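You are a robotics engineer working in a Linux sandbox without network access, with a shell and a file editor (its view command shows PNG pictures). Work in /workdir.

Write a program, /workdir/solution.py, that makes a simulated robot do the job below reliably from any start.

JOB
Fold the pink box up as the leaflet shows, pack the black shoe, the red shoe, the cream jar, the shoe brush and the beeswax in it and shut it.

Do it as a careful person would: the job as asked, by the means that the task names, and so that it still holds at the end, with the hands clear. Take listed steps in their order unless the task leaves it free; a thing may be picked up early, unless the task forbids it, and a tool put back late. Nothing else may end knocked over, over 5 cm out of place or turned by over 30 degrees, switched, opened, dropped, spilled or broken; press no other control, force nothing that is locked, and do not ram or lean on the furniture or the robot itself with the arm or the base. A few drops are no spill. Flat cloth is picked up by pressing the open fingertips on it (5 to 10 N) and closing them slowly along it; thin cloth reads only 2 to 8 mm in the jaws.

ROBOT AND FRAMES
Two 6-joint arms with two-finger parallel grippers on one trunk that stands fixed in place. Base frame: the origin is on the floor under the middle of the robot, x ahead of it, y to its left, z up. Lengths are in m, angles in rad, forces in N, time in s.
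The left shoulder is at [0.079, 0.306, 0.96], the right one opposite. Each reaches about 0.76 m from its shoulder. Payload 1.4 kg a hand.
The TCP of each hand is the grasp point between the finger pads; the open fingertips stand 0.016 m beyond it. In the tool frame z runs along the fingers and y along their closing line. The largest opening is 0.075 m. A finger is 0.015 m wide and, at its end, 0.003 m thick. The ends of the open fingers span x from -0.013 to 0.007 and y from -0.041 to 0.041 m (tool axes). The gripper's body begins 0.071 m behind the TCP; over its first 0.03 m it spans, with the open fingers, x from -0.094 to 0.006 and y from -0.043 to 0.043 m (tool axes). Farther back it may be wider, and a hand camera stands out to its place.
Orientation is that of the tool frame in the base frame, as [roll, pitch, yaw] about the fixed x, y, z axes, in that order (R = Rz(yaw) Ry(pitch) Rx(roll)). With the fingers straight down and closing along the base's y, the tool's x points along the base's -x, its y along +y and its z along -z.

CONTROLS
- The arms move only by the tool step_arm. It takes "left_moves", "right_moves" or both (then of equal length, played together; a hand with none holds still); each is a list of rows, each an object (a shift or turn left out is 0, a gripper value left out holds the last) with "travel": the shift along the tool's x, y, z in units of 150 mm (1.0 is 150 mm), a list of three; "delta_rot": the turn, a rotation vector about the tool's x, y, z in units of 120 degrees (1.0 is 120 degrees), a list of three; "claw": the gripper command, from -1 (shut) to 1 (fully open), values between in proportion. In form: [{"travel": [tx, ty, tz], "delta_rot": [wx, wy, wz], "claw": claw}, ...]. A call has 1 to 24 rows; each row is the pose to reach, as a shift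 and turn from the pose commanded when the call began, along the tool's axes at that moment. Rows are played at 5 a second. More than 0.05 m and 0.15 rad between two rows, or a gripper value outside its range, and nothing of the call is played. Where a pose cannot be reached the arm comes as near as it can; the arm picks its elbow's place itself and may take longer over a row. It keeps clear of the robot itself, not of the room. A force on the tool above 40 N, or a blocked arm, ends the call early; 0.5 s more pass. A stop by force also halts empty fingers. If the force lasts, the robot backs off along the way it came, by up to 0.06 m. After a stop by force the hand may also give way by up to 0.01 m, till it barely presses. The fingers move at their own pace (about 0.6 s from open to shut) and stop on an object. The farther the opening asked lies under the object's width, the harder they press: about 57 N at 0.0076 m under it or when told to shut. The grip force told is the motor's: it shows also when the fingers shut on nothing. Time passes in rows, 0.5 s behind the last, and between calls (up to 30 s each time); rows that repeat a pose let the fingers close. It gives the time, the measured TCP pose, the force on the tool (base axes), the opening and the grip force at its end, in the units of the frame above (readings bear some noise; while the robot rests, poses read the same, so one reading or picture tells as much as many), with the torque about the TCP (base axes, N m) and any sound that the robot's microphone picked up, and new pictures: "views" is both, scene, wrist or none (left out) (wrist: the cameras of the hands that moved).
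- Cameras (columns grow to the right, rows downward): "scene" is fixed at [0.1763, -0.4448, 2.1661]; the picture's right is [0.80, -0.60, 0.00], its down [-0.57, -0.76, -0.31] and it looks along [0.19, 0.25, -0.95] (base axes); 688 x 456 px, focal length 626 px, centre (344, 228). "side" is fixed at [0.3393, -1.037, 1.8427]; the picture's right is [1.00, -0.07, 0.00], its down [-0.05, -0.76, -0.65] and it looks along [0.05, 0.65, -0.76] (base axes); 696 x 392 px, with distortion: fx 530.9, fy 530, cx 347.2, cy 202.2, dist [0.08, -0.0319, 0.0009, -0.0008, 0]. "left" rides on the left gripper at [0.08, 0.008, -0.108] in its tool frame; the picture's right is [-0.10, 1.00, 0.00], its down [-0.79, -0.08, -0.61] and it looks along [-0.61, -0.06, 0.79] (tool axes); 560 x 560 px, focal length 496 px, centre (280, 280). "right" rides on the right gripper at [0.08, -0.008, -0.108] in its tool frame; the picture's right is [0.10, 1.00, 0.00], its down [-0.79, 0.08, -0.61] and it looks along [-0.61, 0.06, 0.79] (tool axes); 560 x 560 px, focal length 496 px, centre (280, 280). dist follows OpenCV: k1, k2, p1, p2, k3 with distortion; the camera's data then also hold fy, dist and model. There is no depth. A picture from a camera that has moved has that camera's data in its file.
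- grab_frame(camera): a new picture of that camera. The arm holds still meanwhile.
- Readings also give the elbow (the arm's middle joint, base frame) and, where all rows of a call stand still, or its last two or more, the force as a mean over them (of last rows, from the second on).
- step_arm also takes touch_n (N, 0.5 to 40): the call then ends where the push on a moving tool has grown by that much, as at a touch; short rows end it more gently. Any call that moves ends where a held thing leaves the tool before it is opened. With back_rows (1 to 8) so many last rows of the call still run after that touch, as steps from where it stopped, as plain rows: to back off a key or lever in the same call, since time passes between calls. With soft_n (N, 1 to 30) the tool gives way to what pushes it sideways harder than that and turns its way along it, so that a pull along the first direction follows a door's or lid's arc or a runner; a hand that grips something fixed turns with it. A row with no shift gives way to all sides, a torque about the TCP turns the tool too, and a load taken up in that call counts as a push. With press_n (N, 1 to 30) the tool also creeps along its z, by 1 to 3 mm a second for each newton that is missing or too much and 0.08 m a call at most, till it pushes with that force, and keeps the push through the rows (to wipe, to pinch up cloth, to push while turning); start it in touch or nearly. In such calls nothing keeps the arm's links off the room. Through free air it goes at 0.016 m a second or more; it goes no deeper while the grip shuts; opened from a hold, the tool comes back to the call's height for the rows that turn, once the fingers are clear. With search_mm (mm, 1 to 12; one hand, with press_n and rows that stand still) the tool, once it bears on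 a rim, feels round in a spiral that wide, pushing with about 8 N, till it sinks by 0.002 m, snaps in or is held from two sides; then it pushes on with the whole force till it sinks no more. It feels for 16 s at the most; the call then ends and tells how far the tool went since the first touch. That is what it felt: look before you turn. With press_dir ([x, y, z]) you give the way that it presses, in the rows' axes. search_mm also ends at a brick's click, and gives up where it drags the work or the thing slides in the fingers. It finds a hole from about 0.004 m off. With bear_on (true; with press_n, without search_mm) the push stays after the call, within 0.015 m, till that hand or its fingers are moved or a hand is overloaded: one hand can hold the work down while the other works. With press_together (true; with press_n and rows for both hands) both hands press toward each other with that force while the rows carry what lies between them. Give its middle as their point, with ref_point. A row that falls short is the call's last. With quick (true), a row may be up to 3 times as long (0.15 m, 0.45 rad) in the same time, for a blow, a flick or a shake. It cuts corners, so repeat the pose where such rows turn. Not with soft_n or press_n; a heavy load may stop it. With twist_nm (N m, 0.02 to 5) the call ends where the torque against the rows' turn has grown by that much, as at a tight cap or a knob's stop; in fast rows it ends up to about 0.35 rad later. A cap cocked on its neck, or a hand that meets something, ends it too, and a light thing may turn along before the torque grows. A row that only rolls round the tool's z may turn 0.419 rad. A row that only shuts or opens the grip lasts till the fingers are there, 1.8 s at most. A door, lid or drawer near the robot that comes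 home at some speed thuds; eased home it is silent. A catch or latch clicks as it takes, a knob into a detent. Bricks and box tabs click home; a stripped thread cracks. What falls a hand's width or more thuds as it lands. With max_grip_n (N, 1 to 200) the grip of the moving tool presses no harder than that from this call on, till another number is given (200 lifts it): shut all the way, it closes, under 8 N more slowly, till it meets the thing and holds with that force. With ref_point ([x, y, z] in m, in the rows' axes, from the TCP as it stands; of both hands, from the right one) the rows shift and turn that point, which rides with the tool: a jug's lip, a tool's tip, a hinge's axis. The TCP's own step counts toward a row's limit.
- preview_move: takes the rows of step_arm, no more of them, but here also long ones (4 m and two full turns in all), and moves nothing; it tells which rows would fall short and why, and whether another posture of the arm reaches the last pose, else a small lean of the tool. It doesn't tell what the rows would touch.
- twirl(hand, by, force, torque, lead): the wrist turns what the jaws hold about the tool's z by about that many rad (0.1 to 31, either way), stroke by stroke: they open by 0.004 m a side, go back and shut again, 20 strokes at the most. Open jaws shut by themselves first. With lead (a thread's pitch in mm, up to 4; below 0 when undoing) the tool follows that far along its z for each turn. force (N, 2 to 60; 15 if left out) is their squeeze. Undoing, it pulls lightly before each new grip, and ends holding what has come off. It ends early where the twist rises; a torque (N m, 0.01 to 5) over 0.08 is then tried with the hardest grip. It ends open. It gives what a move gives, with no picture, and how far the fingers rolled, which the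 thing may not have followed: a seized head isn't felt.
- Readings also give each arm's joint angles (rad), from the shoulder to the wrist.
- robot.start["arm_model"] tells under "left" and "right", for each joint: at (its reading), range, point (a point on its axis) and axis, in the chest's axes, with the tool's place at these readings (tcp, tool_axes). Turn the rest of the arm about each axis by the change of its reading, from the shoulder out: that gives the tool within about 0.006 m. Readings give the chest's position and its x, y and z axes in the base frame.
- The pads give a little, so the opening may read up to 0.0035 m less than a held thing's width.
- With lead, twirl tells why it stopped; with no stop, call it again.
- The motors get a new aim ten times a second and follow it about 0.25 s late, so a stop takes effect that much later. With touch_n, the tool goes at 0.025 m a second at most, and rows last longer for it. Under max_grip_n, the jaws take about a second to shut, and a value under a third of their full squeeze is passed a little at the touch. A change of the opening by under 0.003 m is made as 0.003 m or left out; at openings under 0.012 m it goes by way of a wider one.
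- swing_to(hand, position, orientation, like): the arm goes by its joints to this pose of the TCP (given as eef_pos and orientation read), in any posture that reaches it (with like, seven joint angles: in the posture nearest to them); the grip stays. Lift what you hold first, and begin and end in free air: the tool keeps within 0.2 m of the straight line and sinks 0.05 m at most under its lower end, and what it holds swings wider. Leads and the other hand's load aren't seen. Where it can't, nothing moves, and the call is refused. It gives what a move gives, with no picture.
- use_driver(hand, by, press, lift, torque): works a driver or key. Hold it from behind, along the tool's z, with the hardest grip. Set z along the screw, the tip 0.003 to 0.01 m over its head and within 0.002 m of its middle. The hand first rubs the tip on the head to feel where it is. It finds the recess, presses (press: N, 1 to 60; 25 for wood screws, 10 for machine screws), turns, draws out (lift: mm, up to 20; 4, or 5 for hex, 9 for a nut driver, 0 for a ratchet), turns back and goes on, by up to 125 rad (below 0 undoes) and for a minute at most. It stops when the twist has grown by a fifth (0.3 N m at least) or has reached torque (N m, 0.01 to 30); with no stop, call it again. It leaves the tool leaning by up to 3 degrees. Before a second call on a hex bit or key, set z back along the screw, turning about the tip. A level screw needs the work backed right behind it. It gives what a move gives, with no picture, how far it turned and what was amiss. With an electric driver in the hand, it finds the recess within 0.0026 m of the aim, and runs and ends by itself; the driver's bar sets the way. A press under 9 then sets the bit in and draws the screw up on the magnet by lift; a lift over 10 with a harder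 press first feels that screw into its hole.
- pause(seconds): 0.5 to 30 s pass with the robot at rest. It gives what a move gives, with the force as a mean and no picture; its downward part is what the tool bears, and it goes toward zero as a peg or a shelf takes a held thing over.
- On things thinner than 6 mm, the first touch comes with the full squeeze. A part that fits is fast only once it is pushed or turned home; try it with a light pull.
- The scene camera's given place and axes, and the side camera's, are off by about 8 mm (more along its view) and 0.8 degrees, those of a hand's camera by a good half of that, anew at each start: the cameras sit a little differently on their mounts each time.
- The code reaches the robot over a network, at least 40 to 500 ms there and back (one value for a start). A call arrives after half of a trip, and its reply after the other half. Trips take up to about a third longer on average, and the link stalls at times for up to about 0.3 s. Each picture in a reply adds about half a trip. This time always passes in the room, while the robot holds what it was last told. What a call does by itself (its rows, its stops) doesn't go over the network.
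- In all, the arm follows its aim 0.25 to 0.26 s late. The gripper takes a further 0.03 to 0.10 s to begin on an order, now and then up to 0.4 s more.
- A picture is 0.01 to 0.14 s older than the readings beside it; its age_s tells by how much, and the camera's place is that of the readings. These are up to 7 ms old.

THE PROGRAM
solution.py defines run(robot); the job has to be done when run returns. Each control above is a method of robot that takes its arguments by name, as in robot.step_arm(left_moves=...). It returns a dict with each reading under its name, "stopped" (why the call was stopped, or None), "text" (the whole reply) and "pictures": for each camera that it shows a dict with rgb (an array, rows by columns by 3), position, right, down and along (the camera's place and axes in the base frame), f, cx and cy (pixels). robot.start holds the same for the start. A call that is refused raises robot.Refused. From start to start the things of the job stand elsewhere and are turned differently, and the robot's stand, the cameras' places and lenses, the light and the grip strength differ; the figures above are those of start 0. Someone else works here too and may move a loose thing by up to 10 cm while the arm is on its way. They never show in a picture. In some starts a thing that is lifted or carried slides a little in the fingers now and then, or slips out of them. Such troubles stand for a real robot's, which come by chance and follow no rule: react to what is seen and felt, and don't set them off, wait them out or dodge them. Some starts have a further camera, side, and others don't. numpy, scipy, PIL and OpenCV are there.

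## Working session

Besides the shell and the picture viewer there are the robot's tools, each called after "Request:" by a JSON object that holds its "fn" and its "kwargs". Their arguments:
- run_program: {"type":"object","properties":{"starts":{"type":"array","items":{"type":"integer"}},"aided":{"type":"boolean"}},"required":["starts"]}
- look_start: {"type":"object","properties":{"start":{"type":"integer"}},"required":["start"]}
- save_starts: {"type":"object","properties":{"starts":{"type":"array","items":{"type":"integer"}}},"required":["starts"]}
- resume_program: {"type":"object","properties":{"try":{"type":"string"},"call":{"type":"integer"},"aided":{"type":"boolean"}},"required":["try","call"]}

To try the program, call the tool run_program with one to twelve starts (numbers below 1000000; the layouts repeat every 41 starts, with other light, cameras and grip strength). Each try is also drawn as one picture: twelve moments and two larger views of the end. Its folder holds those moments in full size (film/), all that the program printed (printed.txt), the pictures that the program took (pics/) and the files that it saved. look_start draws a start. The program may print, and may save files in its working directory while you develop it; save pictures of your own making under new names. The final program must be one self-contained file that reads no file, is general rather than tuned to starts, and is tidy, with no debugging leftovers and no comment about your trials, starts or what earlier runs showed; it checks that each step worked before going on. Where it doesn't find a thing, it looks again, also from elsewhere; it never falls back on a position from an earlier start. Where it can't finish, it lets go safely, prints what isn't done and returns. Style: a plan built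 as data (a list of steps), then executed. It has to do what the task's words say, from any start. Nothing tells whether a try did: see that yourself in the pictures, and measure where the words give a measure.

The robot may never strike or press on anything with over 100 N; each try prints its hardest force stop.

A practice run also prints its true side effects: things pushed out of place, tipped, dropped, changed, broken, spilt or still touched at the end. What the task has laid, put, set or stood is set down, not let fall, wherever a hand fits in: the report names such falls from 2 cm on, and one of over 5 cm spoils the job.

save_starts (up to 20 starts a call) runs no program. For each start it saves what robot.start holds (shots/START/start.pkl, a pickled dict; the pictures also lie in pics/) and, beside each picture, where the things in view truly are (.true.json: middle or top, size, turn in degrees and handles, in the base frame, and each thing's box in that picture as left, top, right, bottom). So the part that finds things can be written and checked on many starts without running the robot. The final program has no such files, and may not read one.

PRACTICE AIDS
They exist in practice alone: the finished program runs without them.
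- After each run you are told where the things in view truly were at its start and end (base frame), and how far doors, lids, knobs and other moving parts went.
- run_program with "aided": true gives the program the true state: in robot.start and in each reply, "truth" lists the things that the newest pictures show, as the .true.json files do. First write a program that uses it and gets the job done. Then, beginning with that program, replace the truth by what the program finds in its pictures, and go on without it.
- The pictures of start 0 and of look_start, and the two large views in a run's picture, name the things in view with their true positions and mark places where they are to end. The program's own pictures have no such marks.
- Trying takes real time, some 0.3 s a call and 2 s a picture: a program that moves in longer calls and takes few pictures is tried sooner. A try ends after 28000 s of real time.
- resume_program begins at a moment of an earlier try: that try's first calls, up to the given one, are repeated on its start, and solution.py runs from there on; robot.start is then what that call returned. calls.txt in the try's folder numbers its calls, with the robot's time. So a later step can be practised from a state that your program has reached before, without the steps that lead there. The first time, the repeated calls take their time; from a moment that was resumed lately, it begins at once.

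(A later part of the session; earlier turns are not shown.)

```bash
cd /workdir
cat >> lib2.py <<'EOF'
    def ato(s,x,z,t,g,F=(0,0,0),y=0):
        pt=np.array([0,-s.sg*g/2000,0.016]); R=s.R(t)
        p,R=loaded(s.h,s.o+s.A@np.array([x,y,z])/1000-R@pt,R,s.A@F,pt); return p,R,cl(g)
    def brief(s):
        s.state(); print('(%.0f %.1f t%.0f F%.0f,%.0f %s)'%(s.to[0],s.to[2],s.t,s.F[0],s.F[2],' '.join('%.0f'%s.b.now(n) for n in s.name.split())),end=' ')
def hold(b,h,x,y,R,P=25,g=0):
    o,B=b.boxframe(); pt=np.array([0,0,0.016]); at=lambda z,F=0: (*loaded(h,o+B@np.array([x,y,z])/1000-R@pt,R,(0,0,-F),pt),cl(g))
    b.swing(h,*at(110)[:2]); b.go(h,at(25),at(8)); b.go(h,at(3,P),step=0.008); return at
def natural(h,p,lean=10):
    a=np.degrees(np.arctan2(*(p-BASE[h])[1::-1])); return Rz(a)@Ry(-lean)@DOWN
EOF
cat > e5.py <<'EOF'
def run(robot):
    b=Bot(robot); o,B=b.boxframe(); r=np.radians
    H=hold(b,'left',10,0,natural('left',o,12)); b.show('hold',['left'])
    f=Flap(b,'right','SL',(-121.5,0),(-1,0),41); t=-10; g=34
    b.swing('right',*f.ato(50,90,t,g)[:2]); f.go(f.ato(50,20,t,g)); f.go(f.ato(49,0,t,g,(0,0,-3)),step=0.006); f.brief(); z0=f.to[2]
    f.go(f.ato(43,z0,t,g,(-4,0,-3)),step=0.005); f.brief()
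    f.go(f.ato(41,z0,t,g,(-11,0,-2)),step=0.008); f.brief(); x0=f.to[0]-41
    def arc(th,c,N,tg=3.5):
        th=r(th); return f.ato(x0+41*np.cos(th)+c*np.tan(r(-t)),z0+41*np.sin(th)-c,t,g,(-N*np.cos(th)-tg*np.sin(th),0,-N*np.sin(th)+tg*np.cos(th)))
    for th,N in ((5,11),(12,11),(20,10),(30,9),(40,8),(50,7)):
        f.go(arc(th,0,N),step=0.01); f.brief()
    f.go(f.ato(x0+55,z0+25,t,g),step=0.01); print(); f.show('rel')
    b.look('right')
    th0=b.now('SL')
    if th0<6: return
    f.go(f.ato(x0+50,z0+2,t,g)); c=41*np.sin(r(th0))-2
    for ths in ((th0,th0+15,60),(th0,60,75),(th0,60,90)):
        for th in ths: f.go(arc(th,min(c,14),3),step=0.01)
        f.brief(); f.go(f.ato(x0+50,z0+12,t,g),step=0.01); f.brief(); print()
    for x in (-4,-10,-16,-22,-28):
        f.go(f.ato(x0+15,z0+26,t,g,(-3,0,0)),f.ato(x0+x,z0+26+x*0.2,t,g,(-5,0,0)),step=0.01); f.brief()
        f.go(f.ato(x0+35,z0+26,t,g),step=0.01); f.brief(); b.take(robot.pause(seconds=5)); f.brief(); print()
    b.look('right'); b.show('end')
EOF
./mk.sh lib2.py e5.py; python3 dry.py 18 2>&1 | tail -3
```

```text
dry ok 16
```

Request:
{"fn": "run_program", "kwargs": {"starts": [18], "aided": true}}

```text
start 18: the program crashed; ended at 5 s after 4 calls; force stops 0; side effects: none; picture: runs/029_start18/film.png
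truly, at the start (base frame, m): pink box middle [0.369, -0.078, 0.741], turned -2.0 degrees; black shoe middle [0.467, 0.286, 0.755], turned 96.0 degrees; pink box inside top [0.369, -0.077, 0.743], turned -2.0 degrees; red shoe middle [0.308, 0.339, 0.755], turned -48.0 degrees; cream jar middle [0.199, -0.373, 0.755], turned 26.0 degrees; shoe brush middle [0.521, -0.323, 0.753], turned -135.0 degrees; beeswax middle [0.433, -0.295, 0.751], turned -139.0 degrees; pink box inner wall middle [0.363, -0.215, 0.741], turned to 0.0 degrees (shut 90.0, open 0.0); pink box wall top middle [0.364, -0.192, 0.741], turned to -0.0 degrees (shut 90.0, open 0.0); pink box front wall middle [0.365, -0.168, 0.741], turned to -0.0 degrees (shut 90.0, open 0.0); pink box left front ear middle [0.223, -0.164, 0.741], turned to 0.0 degrees (shut 90.0, open 0.0); pink box left side middle [0.227, -0.072, 0.741], turned to 0.0 degrees (shut 90.0, open 0.0); pink box right front ear middle [0.507, -0.175, 0.741], turned to 0.0 degrees (shut 90.0, open 0.0); orange last forepart middle [0.326, -0.445, 0.767], turned -90.0 degrees; pink box right side middle [0.511, -0.084, 0.741], turned to 0.0 degrees (shut 90.0, open 0.0); pink box back wall middle [0.372, 0.011, 0.741], turned to -0.0 degrees (shut 90.0, open 0.0)
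truly, at the end (base frame, m): pink box middle [0.369, -0.078, 0.741], turned -2.0 degrees; black shoe middle [0.467, 0.286, 0.755], turned 96.0 degrees; pink box inside top [0.369, -0.077, 0.743], turned -2.0 degrees; red shoe middle [0.308, 0.339, 0.755], turned -48.0 degrees; cream jar middle [0.199, -0.373, 0.755], turned 26.0 degrees; shoe brush middle [0.521, -0.323, 0.753], turned -135.0 degrees; beeswax middle [0.433, -0.295, 0.751], turned -139.0 degrees; pink box front wall middle [0.365, -0.168, 0.741], turned to -0.0 degrees (shut 90.0, open 0.0); pink box back wall middle [0.372, 0.011, 0.741], turned to -0.0 degrees (shut 90.0, open 0.0); pink box wall top middle [0.364, -0.192, 0.741], turned to -0.0 degrees (shut 90.0, open 0.0); pink box inner wall middle [0.363, -0.215, 0.741], turned to 0.0 degrees (shut 90.0, open 0.0); pink box right side middle [0.511, -0.084, 0.741], turned to 0.0 degrees (shut 90.0, open 0.0); pink box left side middle [0.227, -0.072, 0.741], turned to 0.0 degrees (shut 90.0, open 0.0); pink box right front ear middle [0.507, -0.175, 0.741], turned to 0.0 degrees (shut 90.0, open 0.0); pink box right back ear middle [0.514, 0.005, 0.741], turned to 0.0 degrees (shut 90.0, open 0.0); pink box left front ear middle [0.223, -0.164, 0.741], turned to 0.0 degrees (shut 90.0, open 0.0)
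truly, parts that move: pink box inner wall turns from 90 (shut) to 0 (open) degrees: 0 at the start, 0 to 0 on the way, 0 at the end; pink box wall top turns from 90 (shut) to 0 (open) degrees: -0 at the start, -0 to -0 on the way, -0 at the end; pink box front wall turns from 90 (shut) to 0 (open) degrees: -0 at the start, -0 to -0 on the way, -0 at the end; pink box left front ear turns from 90 (shut) to 0 (open) degrees: 0 at the start, 0 to 0 on the way, 0 at the end; pink box left side turns from 90 (shut) to 0 (open) degrees: 0 at the start, 0 to 0 on the way, 0 at the end; pink box right front ear turns from 90 (shut) to 0 (open) degrees: 0 at the start, 0 to 0 on the way, 0 at the end; pink box right side turns from 90 (shut) to 0 (open) degrees: 0 at the start, 0 to 0 on the way, 0 at the end; pink box back wall turns from 90 (shut) to 0 (open) degrees: -0 at the start, -0 to -0 on the way, -0 at the end
  !! left hand out of reach, approached as far as the arm can: row 1 (row 1: the arm would meet the other arm; short by 0.01 m and 0.0 rad)
  !! left hand out of reach, approached as far as the arm can: row 1 (row 1: the arm would meet the other arm; short by 0.008 m and 0.017 rad)
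hold t4 | l tip [ 9.8 -1.2 106.8] err [ 46.5 -52.8 183.3] F [ 0. -1. -1.] g0.0 | box [ 0.369 -0.078 0.741] -2 t0  
Traceback (most recent call last):
  File "solution.py", line 191, in run
    b.swing('right',*f.ato(50,90,t,g)[:2]); f.go(f.ato(50,20,t,g)); f.go(f.ato(49,0,t,g,(0,0,-3)),step=0.006); f.brief(); z0=f.to[2]
    ~~~~~~~^^^^^^^^^^^^^^^^^^^^^^^^^^^^^^^
  File "solution.py", line 87, in swing
    s.take(s.robot.swing_to(hand=h, position=list(map(float, p)), orientation=torpy(R), like=q.tolist())); s.cmd[h] = (np.array(p, float), R)
           ~~~~~~~~~~~~~~~~^^^^^^^^^^^^^^^^^^^^^^^^^^^^^^^^^^^^^^^^^^^^^^^^^^^^^^^^^^^^^^^^^^^^^^^^^^^^^
Refused: it found no way there; nothing moved
```

```bash
cd /workdir && cat >> lib2.py <<'EOF'
def park(b,h):
    s=-SIGN[h]; b.swing(h,np.array([0.28,s*0.42,0.97]),Rz(s*20)@DOWN)
EOF
sed -i "s/    H=hold/    park(b,'right'); H=hold/" e5.py; ./mk.sh lib2.py e5.py; python3 dry.py 18 2>&1 | tail -3
```

```text
dry ok 17
```

Request:
{"fn": "run_program", "kwargs": {"starts": [18], "aided": true}}

```text
start 18: the program crashed; ended at 10 s after 5 calls; force stops 0; side effects: sample box is still touched; picture: runs/030_start18/film.png
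truly, at the start (base frame, m): pink box middle [0.369, -0.078, 0.741], turned -2.0 degrees; black shoe middle [0.467, 0.286, 0.755], turned 96.0 degrees; pink box inside top [0.369, -0.077, 0.743], turned -2.0 degrees; red shoe middle [0.308, 0.339, 0.755], turned -48.0 degrees; cream jar middle [0.199, -0.373, 0.755], turned 26.0 degrees; shoe brush middle [0.521, -0.323, 0.753], turned -135.0 degrees; beeswax middle [0.433, -0.295, 0.751], turned -139.0 degrees; pink box inner wall middle [0.363, -0.215, 0.741], turned to 0.0 degrees (shut 90.0, open 0.0); pink box wall top middle [0.364, -0.192, 0.741], turned to -0.0 degrees (shut 90.0, open 0.0); pink box front wall middle [0.365, -0.168, 0.741], turned to -0.0 degrees (shut 90.0, open 0.0); pink box left front ear middle [0.223, -0.164, 0.741], turned to 0.0 degrees (shut 90.0, open 0.0); pink box left side middle [0.227, -0.072, 0.741], turned to 0.0 degrees (shut 90.0, open 0.0); pink box right front ear middle [0.507, -0.175, 0.741], turned to 0.0 degrees (shut 90.0, open 0.0); orange last forepart middle [0.326, -0.445, 0.767], turned -90.0 degrees; pink box right side middle [0.511, -0.084, 0.741], turned to 0.0 degrees (shut 90.0, open 0.0); pink box back wall middle [0.372, 0.011, 0.741], turned to -0.0 degrees (shut 90.0, open 0.0)
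truly, at the end (base frame, m): pink box middle [0.369, -0.078, 0.741], turned -2.0 degrees; black shoe middle [0.467, 0.286, 0.755], turned 96.0 degrees; pink box inside top [0.369, -0.077, 0.743], turned -2.0 degrees; red shoe middle [0.308, 0.339, 0.755], turned -48.0 degrees; cream jar middle [0.199, -0.373, 0.755], turned 26.0 degrees; shoe brush middle [0.521, -0.323, 0.753], turned -135.0 degrees; beeswax middle [0.433, -0.295, 0.751], turned -139.0 degrees; pink box front wall middle [0.365, -0.168, 0.741], turned to 0.0 degrees (shut 90.0, open 0.0); pink box back wall middle [0.372, 0.011, 0.741], turned to 0.0 degrees (shut 90.0, open 0.0); pink box wall top middle [0.364, -0.192, 0.741], turned to -0.0 degrees (shut 90.0, open 0.0); pink box inner wall middle [0.363, -0.215, 0.742], turned to -0.0 degrees (shut 90.0, open 0.0); pink box right side middle [0.511, -0.084, 0.741], turned to 0.0 degrees (shut 90.0, open 0.0); pink box left side middle [0.227, -0.072, 0.741], turned to 0.0 degrees (shut 90.0, open 0.0); pink box right back ear middle [0.514, 0.005, 0.741], turned to 0.0 degrees (shut 90.0, open 0.0); pink box right front ear middle [0.507, -0.175, 0.742], turned to 0.0 degrees (shut 90.0, open 0.0); pink box left back ear middle [0.231, 0.017, 0.741], turned to 0.0 degrees (shut 90.0, open 0.0)
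truly, parts that move: pink box inner wall turns from 90 (shut) to 0 (open) degrees: 0 at the start, 0 to 0 on the way, -0 at the end; pink box wall top turns from 90 (shut) to 0 (open) degrees: -0 at the start, -0 to -0 on the way, -0 at the end; pink box front wall turns from 90 (shut) to 0 (open) degrees: -0 at the start, -0 to -0 on the way, 0 at the end; pink box left front ear turns from 90 (shut) to 0 (open) degrees: 0 at the start, 0 to 0 on the way, 0 at the end; pink box left side turns from 90 (shut) to 0 (open) degrees: 0 at the start, 0 to 0 on the way, 0 at the end; pink box right front ear turns from 90 (shut) to 0 (open) degrees: 0 at the start, 0 to 0 on the way, 0 at the end; pink box right side turns from 90 (shut) to 0 (open) degrees: 0 at the start, 0 to 0 on the way, 0 at the end; pink box back wall turns from 90 (shut) to 0 (open) degrees: -0 at the start, -0 to -0 on the way, 0 at the end
hold t9 | l tip [ 4.5 6.6 -1.7] err [ 41.5 -45.4 74.9] F [-1. 0. 23.] g0.0 | box [ 0.369 -0.078 0.741] -2 t0  
Traceback (most recent call last):
  File "solution.py", line 193, in run
    b.swing('right',*f.ato(50,90,t,g)[:2]); f.go(f.ato(50,20,t,g)); f.go(f.ato(49,0,t,g,(0,0,-3)),step=0.006); f.brief(); z0=f.to[2]
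    ~~~~~~~^^^^^^^^^^^^^^^^^^^^^^^^^^^^^^^
  File "solution.py", line 87, in swing
    s.take(s.robot.swing_to(hand=h, position=list(map(float, p)), orientation=torpy(R), like=q.tolist())); s.cmd[h] = (np.array(p, float), R)
           ~~~~~~~~~~~~~~~~^^^^^^^^^^^^^^^^^^^^^^^^^^^^^^^^^^^^^^^^^^^^^^^^^^^^^^^^^^^^^^^^^^^^^^^^^^^^^
Refused: it found no way there; nothing moved
```

```bash
cd /workdir && ls runs/030_start18/film/ && python3 mont.py last 1 1000 'film/*@-1'
```

```text
00_0s.png
01_0s.png
02_0s.png
03_6s.png
04_6s.png
05_6s.png
06_6s.png
07_6s.png
08_6s.png
09_10s.png
10_10s.png
11_10s.png
/workdir/runs/030_start18 1
```

View /workdir/runs/030_start18/film.png

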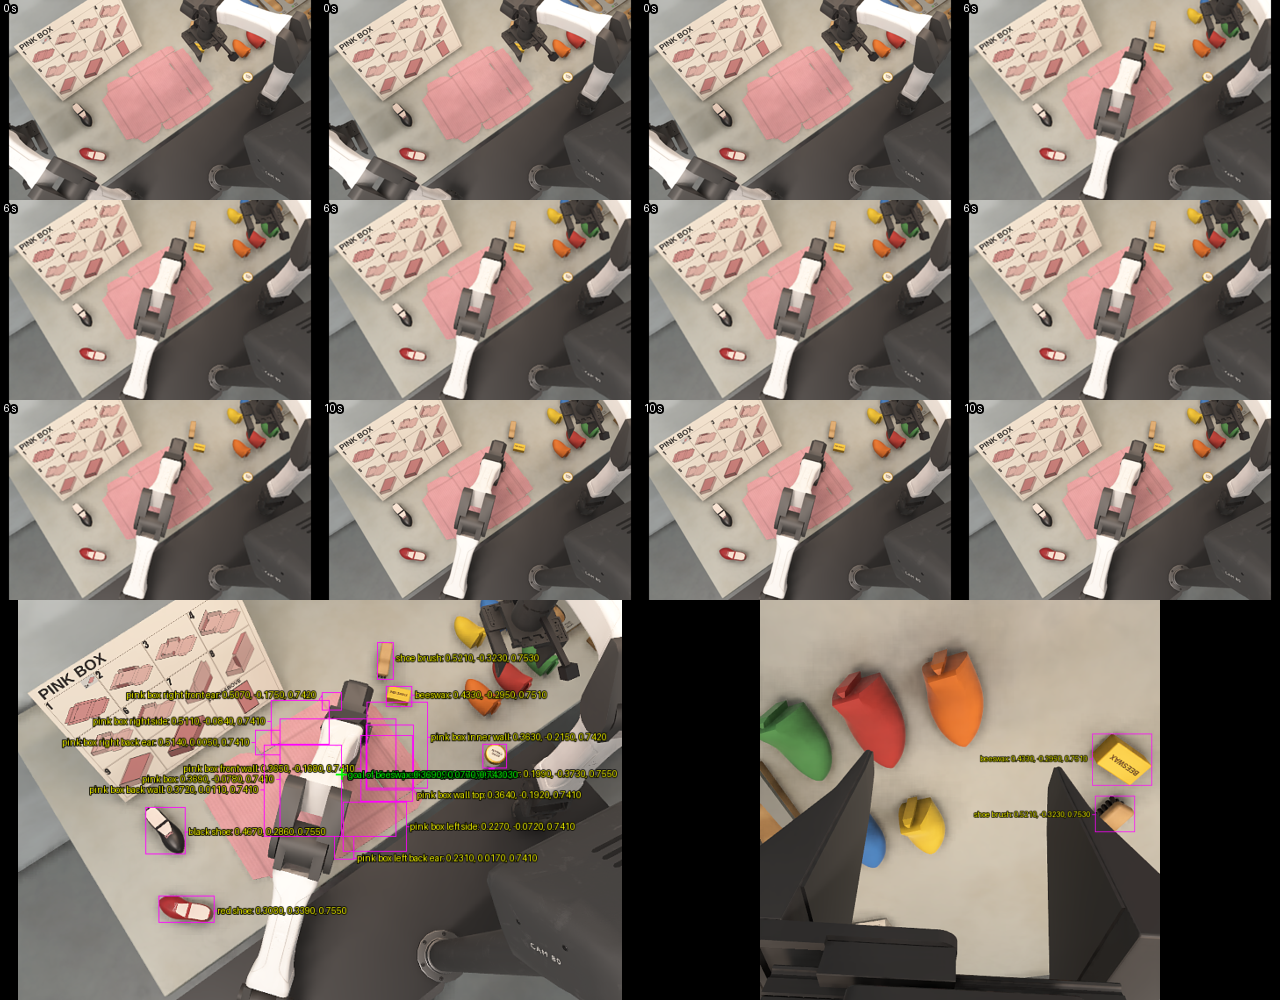

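```bash
cd /workdir && cat >> lib2.py <<'EOF'
def atc(s,th,rr,g,F=(0,0,0),c=None,off=0,y=0):
    """fingers along the flap at angle th, tips rr from the crease"""
    a=np.radians(th); R=s.R(th-90); pt=np.array([0,0,0.016])
    p=np.array([rr*np.cos(a)-off*np.sin(a),y,1.5+rr*np.sin(a)+off*np.cos(a)])+s.err
    p,R=loaded(s.h,s.o+s.A@p/1000-s.R(th-90+s.dt)@pt,s.R(th-90+s.dt),s.A@F,pt); return p,R,cl(g if c is None else c)
Flap.atc=atc; Flap.err=np.zeros(3); Flap.dt=0
EOF
cat > e4.py <<'EOF'
def run(robot):
    b=Bot(robot); park(b,'left'); f=Flap(b,'right','SL',(-121.5,0),(-1,0),41); print(f.sg)
    X=-13; r=np.radians; V=(0,0,-30)
    f.seat(X,60,V,z=60); t0=f.t0; g=53
    f.go(f.at(X,3,t0,g,V,c=0),max_grip_n=16); f.go(f.at(X,3,t0,g,V,c=0)); f.show('sq'); g=f.g; ex=f.to[0]-41+b.T['pink box']['centre'][1]*0
    for T in (8,14,19,23):
        f.go(f.at(X,3,t0+T,g,(0,0,-30+T*.3),c=0)); f.show('up')
    b.take(robot.pause(seconds=3)); f.show('held')
    f.go(f.at(X,3,t0+T,g+14,(0,0,-15))); f.go(f.at(X,40,t0+T,g+14)); f.show('rel')
    f.__init__(b,'right','SL',(-121.5,0),(-1,0),41,f.sg); f.dt=t0+3
    if b.now('SL')<6: return
    f.go(f.ato(60,40,-55,16)); f.go(f.ato(55,10,-55,16)); f.go(f.ato(55,0,-55,16,(0,0,-2)),step=0.005); f.show('tab'); z0=f.to[2]
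    f.go(f.ato(30,z0+0.5,-55,16,(-2,0,0)),step=0.005); f.show('under'); b.look('right')
    f.go(f.atc(30,29,3,c=0),max_grip_n=200,step=0.004); f.show('clamp')
    for th in (50,70,90,110,130):
        f.go(*[f.atc(a,29 if th==50 else 14,3,(0,0,-2),c=0) for a in np.linspace(th-20,th,4)]); f.show('th%d'%th)
        back=th-20
        f.go(f.atc(th,29 if th==50 else 14,10),f.atc(back,29 if th==50 else 14,34)); f.show('  rel')
        b.take(robot.pause(seconds=4)); f.show('  4s')
        f.go(f.atc(back,14,30)); f.go(f.atc(back,14,3,c=0))
    f.go(f.atc(back,14,34)); b.look('right')
EOF
./mk.sh lib2.py e4.py; python3 dry.py 13 2>&1 | tail -3
```

```text
dry ok 27
```

Request:
{"fn": "run_program", "kwargs": {"starts": [13], "aided": true}}

```text
start 13: the program ran to its end; ended at 21 s after 14 calls; force stops 0; side effects: none; picture: runs/031_start13/film.png
truly, at the start (base frame, m): pink box middle [0.389, -0.031, 0.741], turned 83.0 degrees; black shoe middle [0.304, 0.188, 0.755], turned -98.0 degrees; pink box inside top [0.387, -0.031, 0.743], turned 83.0 degrees; red shoe middle [0.495, 0.293, 0.755], turned -88.0 degrees; cream jar middle [0.281, -0.302, 0.755], turned 167.0 degrees; shoe brush middle [0.376, -0.294, 0.753], turned -69.0 degrees; beeswax middle [0.474, -0.319, 0.751], turned -65.0 degrees; orange last forepart middle [0.326, -0.495, 0.767], turned -90.0 degrees; pink box right lid wing middle [0.23, 0.123, 0.741], turned to 0.0 degrees (shut 90.0, open 0.0); pink box right back ear middle [0.319, 0.121, 0.741], turned to 0.0 degrees (shut 90.0, open 0.0); red last forepart middle [0.327, -0.58, 0.767], turned -90.0 degrees; pink box lid middle [0.216, -0.009, 0.741], turned to -0.0 degrees (shut 90.0, open 0.0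); pink box back wall middle [0.3, -0.02, 0.741], turned to -0.0 degrees (shut 90.0, open 0.0); pink box right side middle [0.407, 0.11, 0.741], turned to 0.0 degrees (shut 90.0, open 0.0); pink box lid flap middle [0.136, 0.002, 0.741], turned to -0.0 degrees (shut 90.0, open 0.0); green last forepart middle [0.326, -0.665, 0.767], turned -90.0 degrees
truly, at the end (base frame, m): pink box middle [0.389, -0.038, 0.742], turned 82.0 degrees; black shoe middle [0.304, 0.188, 0.755], turned -98.0 degrees; pink box inside top [0.387, -0.037, 0.743], turned 82.0 degrees; red shoe middle [0.495, 0.293, 0.755], turned -88.0 degrees; cream jar middle [0.281, -0.302, 0.755], turned 167.0 degrees; shoe brush middle [0.376, -0.294, 0.753], turned -69.0 degrees; beeswax middle [0.474, -0.319, 0.751], turned -65.0 degrees; pink box left side middle [0.37, -0.179, 0.742], turned to 0.0 degrees (shut 90.0, open 0.0); pink box left front ear middle [0.461, -0.191, 0.742], turned to 1.3 degrees (shut 90.0, open 0.0); pink box left back ear middle [0.282, -0.166, 0.742], turned to 0.3 degrees (shut 90.0, open 0.0); pink box front wall middle [0.478, -0.05, 0.742], turned to 0.0 degrees (shut 90.0, open 0.0); pink box back wall middle [0.3, -0.026, 0.742], turned to 0.1 degrees (shut 90.0, open 0.0); pink box wall top middle [0.502, -0.053, 0.742], turned to -0.0 degrees (shut 90.0, open 0.0); pink box left lid wing middle [0.196, -0.145, 0.742], turned to 0.0 degrees (shut 90.0, open 0.0); pink box inner wall middle [0.525, -0.056, 0.742], turned to -0.0 degrees (shut 90.0, open 0.0); pink box lid middle [0.216, -0.015, 0.742], turned to -0.1 degrees (shut 90.0, open 0.0)
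truly, parts that move: pink box right lid wing turns from 90 (shut) to 0 (open) degrees: 0 at the start, 0 to 0 on the way, 0 at the end; pink box right back ear turns from 90 (shut) to 0 (open) degrees: 0 at the start, 0 to 0 on the way, 0 at the end; pink box lid turns from 90 (shut) to 0 (open) degrees: -0 at the start, -0.2 to -0 on the way, -0.1 at the end; pink box back wall turns from 90 (shut) to 0 (open) degrees: -0 at the start, -0 to 0.2 on the way, 0.1 at the end; pink box right side turns from 90 (shut) to 0 (open) degrees: 0 at the start, 0 to 0 on the way, 0 at the end; pink box lid flap turns from 90 (shut) to 0 (open) degrees: -0 at the start, -0 to -0 on the way, -0 at the end; pink box left back ear turns from 90 (shut) to 0 (open) degrees: 0 at the start, 0 to 0.3 on the way, 0.3 at the end; pink box left side turns from 90 (shut) to 0 (open) degrees: 0 at the start, 0 to 0 on the way, 0 at the end
1
seat in 4.6 -2.8 out 63.7 -5.9 t-3.0 g59.2 G0 F-0,29 M0.56 SL0.0 [0.389, -0.031] 
sq in 9.5 -2.9 out 46.7 -5.6 t-4.1 g37.2 G2 F-2,27 M0.45 SL0.0 [0.388, -0.036] 
up in 9.2 -1.4 out 14.8 -1.2 t2.0 g5.6 G3 F-2,24 M0.12 SL0.0 [0.389, -0.039] 
up in 10.0 -1.5 out 10.0 -1.5 t7.1 g0.0 G12 F-1,22 M0.02 SL0.0 [0.389, -0.04] 
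up in 9.3 -1.7 out 9.3 -1.7 t11.7 g0.0 G12 F-1,20 M-0.01 SL0.0 [0.389, -0.04] 
up in 8.5 -1.8 out 8.5 -1.8 t15.7 g0.0 G12 F1,18 M-0.03 SL0.0 [0.389, -0.04] 
held in 8.5 -1.8 out 8.5 -1.8 t15.7 g0.0 G12 F0,17 M-0.01 SL0.0 [0.389, -0.04] 
rel in -9.5 37.9 out 39.5 51.5 t15.6 g50.8 G0 F1,-1 M-0.01 SL0.0 [0.389, -0.038]
```

```bash
cd /workdir && python3 - <<'EOF'
s=open('lib2.py').read()
a=s.index("    def seat(s"); e=s.index("    def arc(s")
s=s[:a]+'''    def settle(s,X,z,t,G):
        d=np.zeros(2)
        for i in range(4):
            s.go(s.at(X-d[0],z-d[1],t,G)); s.state(); e=s.ti[::2]-(X,z)
            if abs(e[0])<1.2: break
            d+=e*(1,0.5)
        return d
    def seat(s,X,G,P,z=80):
        s.b.swing(s.h,*s.at(X,z,0,G)[:2]); s.go(s.at(X,30,-10,G)); d=s.settle(X,20,-10,G)
        s.go(s.at(X-d[0],3,-10,G),s.at(X-d[0],0,-10,G),step=0.005); s.go(s.at(X,6,-10,G,P),step=0.006)
        for t in np.arange(-8,6,1):
            s.go(s.at(X,3,t,G,P),step=0.008); s.state()
            if s.M>0.15: break
        s.t0=t; s.show('seat')
'''+s[e:]
open('lib2.py','w').write(s)
EOF
sed -i "s/f.seat(X,60,V,z=60);/f.seat(X,62,V,z=60); b.look('right');/" e4.py; ./mk.sh lib2.py e4.py; python3 dry.py 13 2>&1 | tail -3
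```

```text
dry ok 30
```

Request:
{"fn": "run_program", "kwargs": {"starts": [13], "aided": true}}

```text
start 13: the program ran to its end; ended at 26 s after 20 calls; force stops 1, the hardest at 40 N; side effects: none; picture: runs/032_start13/film.png
truly, at the start (base frame, m): pink box middle [0.389, -0.031, 0.741], turned 83.0 degrees; black shoe middle [0.304, 0.188, 0.755], turned -98.0 degrees; pink box inside top [0.387, -0.031, 0.743], turned 83.0 degrees; red shoe middle [0.495, 0.293, 0.755], turned -88.0 degrees; cream jar middle [0.281, -0.302, 0.755], turned 167.0 degrees; shoe brush middle [0.376, -0.294, 0.753], turned -69.0 degrees; beeswax middle [0.474, -0.319, 0.751], turned -65.0 degrees; orange last forepart middle [0.326, -0.495, 0.767], turned -90.0 degrees; pink box right lid wing middle [0.23, 0.123, 0.741], turned to 0.0 degrees (shut 90.0, open 0.0); pink box right back ear middle [0.319, 0.121, 0.741], turned to 0.0 degrees (shut 90.0, open 0.0); red last forepart middle [0.327, -0.58, 0.767], turned -90.0 degrees; pink box lid middle [0.216, -0.009, 0.741], turned to -0.0 degrees (shut 90.0, open 0.0); pink box back wall middle [0.3, -0.02, 0.741], turned to -0.0 degrees (shut 90.0, open 0.0); pink box right side middle [0.407, 0.11, 0.741], turned to 0.0 degrees (shut 90.0, open 0.0); pink box lid flap middle [0.136, 0.002, 0.741], turned to -0.0 degrees (shut 90.0, open 0.0); green last forepart middle [0.326, -0.665, 0.767], turned -90.0 degrees
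truly, at the end (base frame, m): pink box middle [0.39, -0.043, 0.741], turned 82.0 degrees; black shoe middle [0.304, 0.188, 0.755], turned -98.0 degrees; pink box inside top [0.389, -0.043, 0.743], turned 82.0 degrees; red shoe middle [0.495, 0.293, 0.755], turned -88.0 degrees; cream jar middle [0.281, -0.302, 0.755], turned 167.0 degrees; shoe brush middle [0.376, -0.294, 0.753], turned -69.0 degrees; beeswax middle [0.474, -0.319, 0.751], turned -65.0 degrees; pink box left side middle [0.37, -0.184, 0.742], turned to 0.3 degrees (shut 90.0, open 0.0); pink box left front ear middle [0.46, -0.197, 0.742], turned to 0.1 degrees (shut 90.0, open 0.0); pink box left back ear middle [0.282, -0.171, 0.742], turned to 0.5 degrees (shut 90.0, open 0.0); pink box front wall middle [0.479, -0.056, 0.742], turned to 0.2 degrees (shut 90.0, open 0.0); pink box back wall middle [0.301, -0.03, 0.742], turned to 0.1 degrees (shut 90.0, open 0.0); pink box wall top middle [0.503, -0.06, 0.742], turned to -0.0 degrees (shut 90.0, open 0.0); pink box left lid wing middle [0.196, -0.149, 0.742], turned to 0.1 degrees (shut 90.0, open 0.0); pink box inner wall middle [0.526, -0.063, 0.742], turned to -0.0 degrees (shut 90.0, open 0.0); pink box lid middle [0.218, -0.018, 0.742], turned to -0.1 degrees (shut 90.0, open 0.0)
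truly, parts that move: pink box right lid wing turns from 90 (shut) to 0 (open) degrees: 0 at the start, 0 to 0 on the way, 0 at the end; pink box right back ear turns from 90 (shut) to 0 (open) degrees: 0 at the start, 0 to 0 on the way, 0 at the end; pink box lid turns from 90 (shut) to 0 (open) degrees: -0 at the start, -0.1 to -0 on the way, -0.1 at the end; pink box back wall turns from 90 (shut) to 0 (open) degrees: -0 at the start, -0 to 0.1 on the way, 0.1 at the end; pink box right side turns from 90 (shut) to 0 (open) degrees: 0 at the start, 0 to 0 on the way, 0 at the end; pink box lid flap turns from 90 (shut) to 0 (open) degrees: -0 at the start, -0 to -0 on the way, -0 at the end; pink box left back ear turns from 90 (shut) to 0 (open) degrees: 0 at the start, 0 to 0.5 on the way, 0.5 at the end; pink box left side turns from 90 (shut) to 0 (open) degrees: 0 at the start, 0 to 15.2 on the way, 0.3 at the end
1
seat in -10.2 -2.1 out 50.9 -5.6 t-3.3 g61.2 G0 F-3,27 M0.25 SL0.1 [0.389, -0.031] 
sq in -6.7 -2.5 out 39.6 -5.5 t-3.7 g46.4 G11 F-2,28 M0.60 SL0.0 [0.388, -0.034] 
up in -11.3 -1.4 out 34.3 1.1 t3.2 g45.6 G16 F-0,28 M0.77 SL8.8 [0.388, -0.034] 
up in -12.4 -1.1 out 32.7 5.6 t8.4 g45.6 G14 F0,24 M0.74 SL15.2 [0.388, -0.034] 
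up in -9.7 -1.2 out 18.8 5.5 t13.3 g29.2 G0 F-4,22 M0.26 SL0.3 [0.389, -0.036] 
up in -6.4 -1.4 out 5.5 2.1 t16.2 g12.4 G0 F-4,20 M0.09 SL0.3 [0.39, -0.039] 
held in -3.0 -1.9 out -3.0 -1.9 t15.9 g0.0 G42 F-4,21 M-0.07 SL0.3 [0.39, -0.043] 
rel in -6.5 31.9 out 50.0 52.2 t19.8 g60.0 G0 F3,0 M0.02 SL0.3 [0.39, -0.043]
```

```bash
cd /workdir && python3 - <<'EOF'
s=open('e4.py').read()
a=s.index("    X=-13"); e=s.index("    f.__init__")
s=s[:a]+'''    X=-20; r=np.radians; V=(0,0,-28)
    f.seat(X,66,V,z=60); t0=f.t0; g=56
    for Ts,w in (((6,11),20),((8,14,19),10),((8,14,19,23),6)):
        f.go(f.at(X,3,t0,g,V,c=0),max_grip_n=12); f.go(f.at(X,3,t0,g,V,c=0)); f.show('sq'); g=f.g
        for T in Ts: f.go(f.at(X,3,t0+T,g,(0,0,-28+T*.3),c=0))
        f.show('up'); b.take(robot.pause(seconds=w)); f.show('held')
        if w==20: b.look('right')
        f.go(f.at(X,3,t0+T,66,(0,0,-20))); f.go(f.at(X,3,t0,66,V)); f.show('rel'); g=56
    f.go(f.at(X,3,t0,66),f.at(X,40,t0,66))
'''+s[e:]
open('e4.py','w').write(s)
EOF
./mk.sh lib2.py e4.py; python3 dry.py 13 2>&1 | tail -3
```

```text
dry ok 46
```

Request:
{"fn": "run_program", "kwargs": {"starts": [13], "aided": true}}

```text
start 13: the program ran to its end; ended at 77 s after 37 calls; force stops 0; side effects: none; picture: runs/033_start13/film.png
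truly, at the start (base frame, m): pink box middle [0.389, -0.031, 0.741], turned 83.0 degrees; black shoe middle [0.304, 0.188, 0.755], turned -98.0 degrees; pink box inside top [0.387, -0.031, 0.743], turned 83.0 degrees; red shoe middle [0.495, 0.293, 0.755], turned -88.0 degrees; cream jar middle [0.281, -0.302, 0.755], turned 167.0 degrees; shoe brush middle [0.376, -0.294, 0.753], turned -69.0 degrees; beeswax middle [0.474, -0.319, 0.751], turned -65.0 degrees; orange last forepart middle [0.326, -0.495, 0.767], turned -90.0 degrees; pink box right lid wing middle [0.23, 0.123, 0.741], turned to 0.0 degrees (shut 90.0, open 0.0); pink box right back ear middle [0.319, 0.121, 0.741], turned to 0.0 degrees (shut 90.0, open 0.0); red last forepart middle [0.327, -0.58, 0.767], turned -90.0 degrees; pink box lid middle [0.216, -0.009, 0.741], turned to -0.0 degrees (shut 90.0, open 0.0); pink box back wall middle [0.3, -0.02, 0.741], turned to -0.0 degrees (shut 90.0, open 0.0); pink box right side middle [0.407, 0.11, 0.741], turned to 0.0 degrees (shut 90.0, open 0.0); pink box lid flap middle [0.136, 0.002, 0.741], turned to -0.0 degrees (shut 90.0, open 0.0); green last forepart middle [0.326, -0.665, 0.767], turned -90.0 degrees
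truly, at the end (base frame, m): pink box middle [0.391, -0.052, 0.742], turned 81.0 degrees; black shoe middle [0.304, 0.188, 0.755], turned -98.0 degrees; pink box inside top [0.389, -0.052, 0.743], turned 81.0 degrees; red shoe middle [0.495, 0.293, 0.755], turned -88.0 degrees; cream jar middle [0.281, -0.302, 0.755], turned 167.0 degrees; shoe brush middle [0.376, -0.294, 0.753], turned -69.0 degrees; beeswax middle [0.474, -0.319, 0.751], turned -65.0 degrees; pink box left side middle [0.369, -0.193, 0.742], turned to 0.1 degrees (shut 90.0, open 0.0); pink box left back ear middle [0.281, -0.179, 0.742], turned to 0.3 degrees (shut 90.0, open 0.0); pink box left front ear middle [0.459, -0.207, 0.742], turned to 0.2 degrees (shut 90.0, open 0.0); pink box front wall middle [0.48, -0.066, 0.742], turned to 0.3 degrees (shut 90.0, open 0.0); pink box back wall middle [0.302, -0.038, 0.742], turned to 0.0 degrees (shut 90.0, open 0.0); pink box wall top middle [0.503, -0.07, 0.742], turned to -0.0 degrees (shut 90.0, open 0.0); pink box left lid wing middle [0.196, -0.156, 0.742], turned to 0.2 degrees (shut 90.0, open 0.0); pink box inner wall middle [0.526, -0.074, 0.742], turned to -0.0 degrees (shut 90.0, open 0.0); pink box lid middle [0.219, -0.025, 0.742], turned to -0.1 degrees (shut 90.0, open 0.0)
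truly, parts that move: pink box right lid wing turns from 90 (shut) to 0 (open) degrees: 0 at the start, 0 to 0 on the way, 0 at the end; pink box right back ear turns from 90 (shut) to 0 (open) degrees: 0 at the start, 0 to 0 on the way, 0 at the end; pink box lid turns from 90 (shut) to 0 (open) degrees: -0 at the start, -0.2 to -0 on the way, -0.1 at the end; pink box back wall turns from 90 (shut) to 0 (open) degrees: -0 at the start, -0 to 0.2 on the way, 0 at the end; pink box right side turns from 90 (shut) to 0 (open) degrees: 0 at the start, 0 to 0 on the way, 0 at the end; pink box lid flap turns from 90 (shut) to 0 (open) degrees: -0 at the start, -0 to -0 on the way, -0 at the end; pink box left back ear turns from 90 (shut) to 0 (open) degrees: 0 at the start, 0 to 0.3 on the way, 0.3 at the end; pink box left side turns from 90 (shut) to 0 (open) degrees: 0 at the start, 0 to 6.8 on the way, 0.1 at the end
1
seat in -18.6 -0.8 out 47.7 -4.3 t-3.0 g66.4 G2 F-1,26 M0.79 SL0.1 [0.389, -0.031] 
sq in -17.5 -1.2 out 36.0 -4.5 t-3.6 g53.6 G16 F-1,25 M0.63 SL0.1 [0.389, -0.033] 
up in -15.9 -0.5 out 14.7 2.4 t5.5 g30.8 G0 F-3,22 M0.54 SL0.4 [0.389, -0.036] 
held in -7.9 -0.6 out -7.9 -0.6 t4.2 g0.0 G43 F-3,20 M0.10 SL0.4 [0.39, -0.044] 
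rel in -5.8 -1.5 out 60.6 -0.9 t0.5 g66.4 G0 F-0,25 M0.73 SL0.4 [0.39, -0.044] 
sq in -7.2 -1.7 out 46.0 -2.7 t-1.1 g53.2 G10 F-0,26 M0.69 SL0.4 [0.39, -0.044] 
up in -2.3 -0.6 out 0.8 0.2 t13.8 g3.2 G0 F-1,13 M-0.03 SL0.2 [0.391, -0.051] 
held in -1.1 -1.2 out -1.1 -1.2 t14.2 g0.0 G40 F-2,17 M0.04 SL0.2 [0.391, -0.053] 
rel in 2.0 -1.8 out 67.5 0.9 t2.4 g65.6 G0 F-0,27 M0.80 SL0.2 [0.391, -0.053] 
sq in 3.1 -2.1 out 39.1 -2.5 t-0.5 g36.0 G8 F-5,24 M0.15 SL0.0 [0.391, -0.053] 
up in -0.3 -1.6 out -0.3 -1.6 t19.5 g0.0 G23 F1,14 M-0.09 SL0.1 [0.391, -0.056] 
held in -0.4 -1.6 out -0.4 -1.6 t19.5 g0.0 G23 F1,14 M-0.06 SL0.1 [0.391, -0.056] 
rel in 5.8 -2.2 out 71.3 1.4 t3.2 g65.6 G0 F1,28 M0.78 SL0.1 [0.391, -0.056]
```

```bash
cd /workdir && python3 mont.py 032_ 1 1000 'pics/*right.png@-1'; ls runs/032_start13/pics; cat runs/032_start13/pics/$(ls runs/032_start13/pics | grep right.json | tail -1)
```

```text
/workdir/runs/032_start13 1
000_left.json
000_left.png
000_right.json
000_right.png
000_scene.json
000_scene.png
000_side.json
000_side.png
013_right.json
013_right.png
{"position": [0.2875, -0.1764, 0.856], "right": [0.0173, 0.9982, 0.0572], "down": [0.7828, -0.0491, 0.6204], "along": [0.6221, 0.034, -0.7822], "f": 495.9, "cx": 280.0, "cy": 280.0, "age_s": 0.043}
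```

View /workdir/v/a.png

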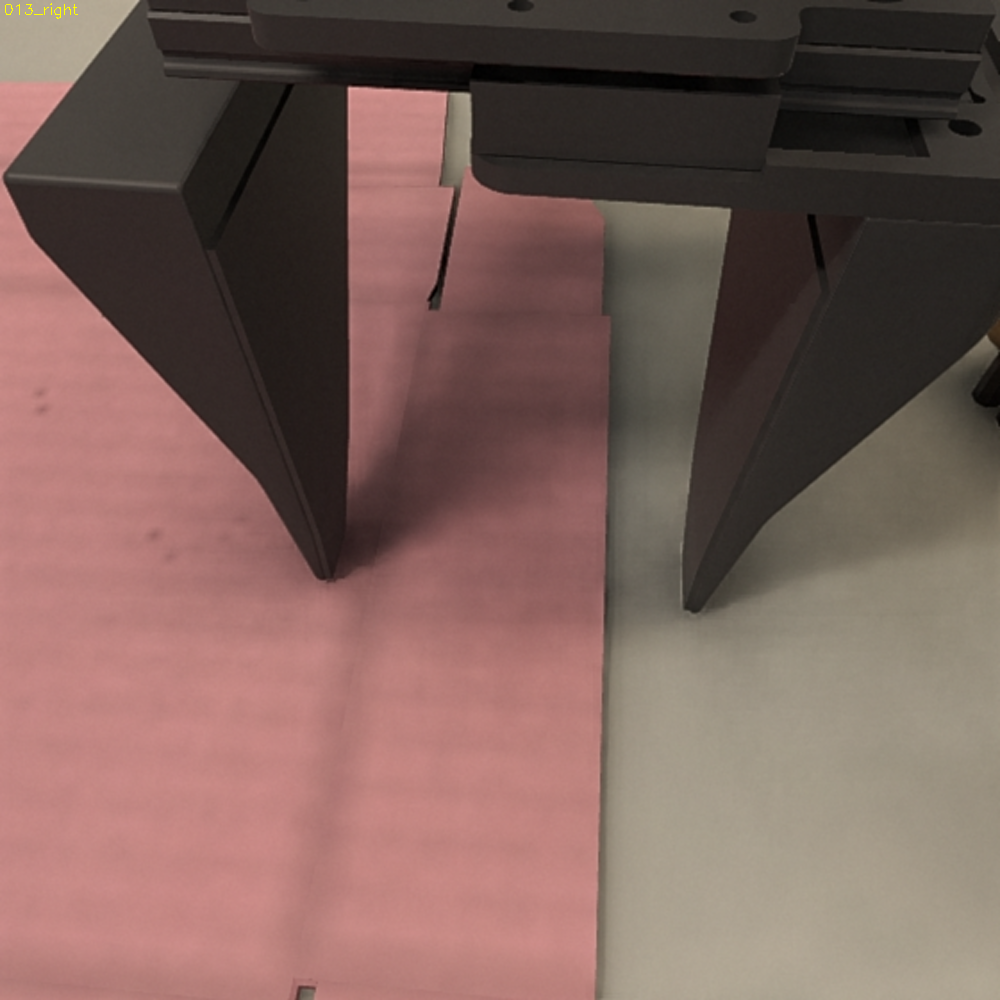

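```bash
cd /workdir && cat > e6.py <<'EOF'
def run(robot):
    b=Bot(robot); park(b,'left')
    for k,(X,N,P,dt,pit) in enumerate(((-20,12,28,0,0),(-20,12,28,-1.5,0),(-20,12,28,-1.5,6),(-20,12,28,-1.5,-6))):
        f=Flap(b,'right','SL',(-121.5,0),(-1,0),41,1); V=(0,0,-P)
        R0=f.R; f.R=lambda t,sg=None,R0=R0,pit=pit: R0(t)@Ry(pit)
        f.seat(X,62,V,z=60); t0=f.t0+dt; g=55
        f.go(f.at(X,3,t0,g,V,c=46),max_grip_n=N); f.go(f.at(X,3,t0,g,V,c=46)); f.show('sq'); g=f.g
        if k==0: b.look('right')
        for T in range(2,17,2):
            f.go(f.at(X,3,t0+T,g,V,c=g-9)); f.state(); print('[%.1f t%.1f g%.1f G%.0f F%.0f]'%(b.now('SL'),f.t,f.g,b.r['right_grasp_force'],f.F[2]),end=' ')
            if k==0 and T in (4,8): b.look('right')
            if f.g<g-4: break
        print()
        f.go(f.at(X,3,t0+T,g+6,(0,0,-10))); f.go(f.at(X,25,t0+T,g+6))
EOF
./mk.sh lib2.py e6.py; python3 dry.py 13 2>&1 | tail -3
```

```text
dry ok 98
```

Request:
{"fn": "run_program", "kwargs": {"starts": [13], "aided": true}}

```text
start 13: the program ran to its end; ended at 86 s after 83 calls; force stops 1, the hardest at 40 N; side effects: none; picture: runs/034_start13/film.png
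truly, at the start (base frame, m): pink box middle [0.389, -0.031, 0.741], turned 83.0 degrees; black shoe middle [0.304, 0.188, 0.755], turned -98.0 degrees; pink box inside top [0.387, -0.031, 0.743], turned 83.0 degrees; red shoe middle [0.495, 0.293, 0.755], turned -88.0 degrees; cream jar middle [0.281, -0.302, 0.755], turned 167.0 degrees; shoe brush middle [0.376, -0.294, 0.753], turned -69.0 degrees; beeswax middle [0.474, -0.319, 0.751], turned -65.0 degrees; orange last forepart middle [0.326, -0.495, 0.767], turned -90.0 degrees; pink box right lid wing middle [0.23, 0.123, 0.741], turned to 0.0 degrees (shut 90.0, open 0.0); pink box right back ear middle [0.319, 0.121, 0.741], turned to 0.0 degrees (shut 90.0, open 0.0); red last forepart middle [0.327, -0.58, 0.767], turned -90.0 degrees; pink box lid middle [0.216, -0.009, 0.741], turned to -0.0 degrees (shut 90.0, open 0.0); pink box back wall middle [0.3, -0.02, 0.741], turned to -0.0 degrees (shut 90.0, open 0.0); pink box right side middle [0.407, 0.11, 0.741], turned to 0.0 degrees (shut 90.0, open 0.0); pink box lid flap middle [0.136, 0.002, 0.741], turned to -0.0 degrees (shut 90.0, open 0.0); green last forepart middle [0.326, -0.665, 0.767], turned -90.0 degrees
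truly, at the end (base frame, m): pink box middle [0.387, -0.043, 0.742], turned 82.0 degrees; black shoe middle [0.304, 0.188, 0.755], turned -98.0 degrees; pink box inside top [0.385, -0.043, 0.743], turned 82.0 degrees; red shoe middle [0.495, 0.293, 0.755], turned -88.0 degrees; cream jar middle [0.281, -0.302, 0.755], turned 167.0 degrees; shoe brush middle [0.376, -0.294, 0.753], turned -69.0 degrees; beeswax middle [0.474, -0.319, 0.751], turned -65.0 degrees; pink box left side middle [0.367, -0.184, 0.742], turned to 2.4 degrees (shut 90.0, open 0.0); pink box left back ear middle [0.279, -0.171, 0.742], turned to 0.2 degrees (shut 90.0, open 0.0); pink box left front ear middle [0.458, -0.196, 0.742], turned to 0.3 degrees (shut 90.0, open 0.0); pink box back wall middle [0.298, -0.03, 0.742], turned to 0.1 degrees (shut 90.0, open 0.0); pink box front wall middle [0.476, -0.055, 0.742], turned to 0.2 degrees (shut 90.0, open 0.0); pink box left lid wing middle [0.193, -0.149, 0.742], turned to 0.2 degrees (shut 90.0, open 0.0); pink box wall top middle [0.499, -0.058, 0.742], turned to -0.0 degrees (shut 90.0, open 0.0); pink box inner wall middle [0.523, -0.062, 0.742], turned to -0.0 degrees (shut 90.0, open 0.0); pink box lid middle [0.214, -0.019, 0.742], turned to -0.2 degrees (shut 90.0, open 0.0)
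truly, parts that move: pink box right lid wing turns from 90 (shut) to 0 (open) degrees: 0 at the start, 0 to 0 on the way, 0 at the end; pink box right back ear turns from 90 (shut) to 0 (open) degrees: 0 at the start, 0 to 0 on the way, 0 at the end; pink box lid turns from 90 (shut) to 0 (open) degrees: -0 at the start, -0.2 to -0 on the way, -0.2 at the end; pink box back wall turns from 90 (shut) to 0 (open) degrees: -0 at the start, -0 to 0.2 on the way, 0.1 at the end; pink box right side turns from 90 (shut) to 0 (open) degrees: 0 at the start, 0 to 0 on the way, 0 at the end; pink box lid flap turns from 90 (shut) to 0 (open) degrees: -0 at the start, -0 to -0 on the way, -0 at the end; pink box left back ear turns from 90 (shut) to 0 (open) degrees: 0 at the start, 0 to 0.3 on the way, 0.2 at the end; pink box left side turns from 90 (shut) to 0 (open) degrees: 0 at the start, 0 to 18 on the way, 2.4 at the end
seat in -19.2 -1.0 out 43.2 -4.5 t-3.2 g62.4 G1 F-2,25 M0.76 SL0.1 [0.389, -0.031] 
sq in -17.8 -1.6 out 36.1 -4.9 t-3.5 g54.0 G14 F-1,24 M0.71 SL0.2 [0.389, -0.032] 
[1.6 t-2.7 g54.0 G14 F25] [4.3 t-0.7 g53.6 G13 F24] [6.6 t0.8 g53.6 G13 F24] [9.6 t3.0 g53.6 G12 F25] [0.3 t5.0 g45.2 G0 F25] 
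seat in -18.0 -1.0 out 44.3 -4.7 t-3.4 g62.4 G0 F-2,25 M0.42 SL0.3 [0.389, -0.033] 
sq in -9.8 -2.4 out 39.3 -5.6 t-3.7 g49.2 G9 F-5,29 M0.24 SL0.2 [0.388, -0.035] 
[1.3 t-3.0 g49.2 G9 F28] [3.2 t-1.7 g49.2 G9 F28] [5.7 t0.3 g49.2 G8 F27] [8.1 t2.1 g49.2 G8 F26] [0.6 t3.9 g41.6 G0 F27] 
seat in -20.1 -2.1 out 42.2 -5.5 t-3.2 g62.4 G1 F-1,26 M0.78 SL0.6 [0.388, -0.036] 
sq in -16.8 -2.2 out 38.2 -5.6 t-3.6 g55.2 G9 F-2,26 M0.31 SL0.9 [0.388, -0.038] 
[0.9 t-3.2 g55.2 G10 F25] [2.8 t-1.9 g55.2 G9 F25] [5.3 t-0.1 g55.2 G8 F24] [6.7 t1.4 g55.2 G8 F25] [9.8 t3.5 g54.8 G8 F26] [0.3 t5.6 g47.2 G0 F24] 
seat in -17.9 0.2 out 42.8 -3.5 t-3.5 g60.8 G0 F-2,26 M0.23 SL0.3 [0.388, -0.039] 
sq in -14.1 0.0 out 40.2 -3.6 t-3.8 g54.4 G8 F-4,26 M0.07 SL0.1 [0.387, -0.042] 
[0.3 t-3.6 g54.4 G8 F25] [2.1 t-2.4 g54.0 G11 F25] [4.8 t-0.5 g54.0 G11 F25] [7.0 t1.0 g54.0 G11 F24] [9.7 t2.9 g53.6 G9 F25] [12.2 t4.5 g53.6 G9 F24] [14.9 t6.5 g53.6 G8 F24] [18.0 t8.7 g53.2 G10 F25]
```

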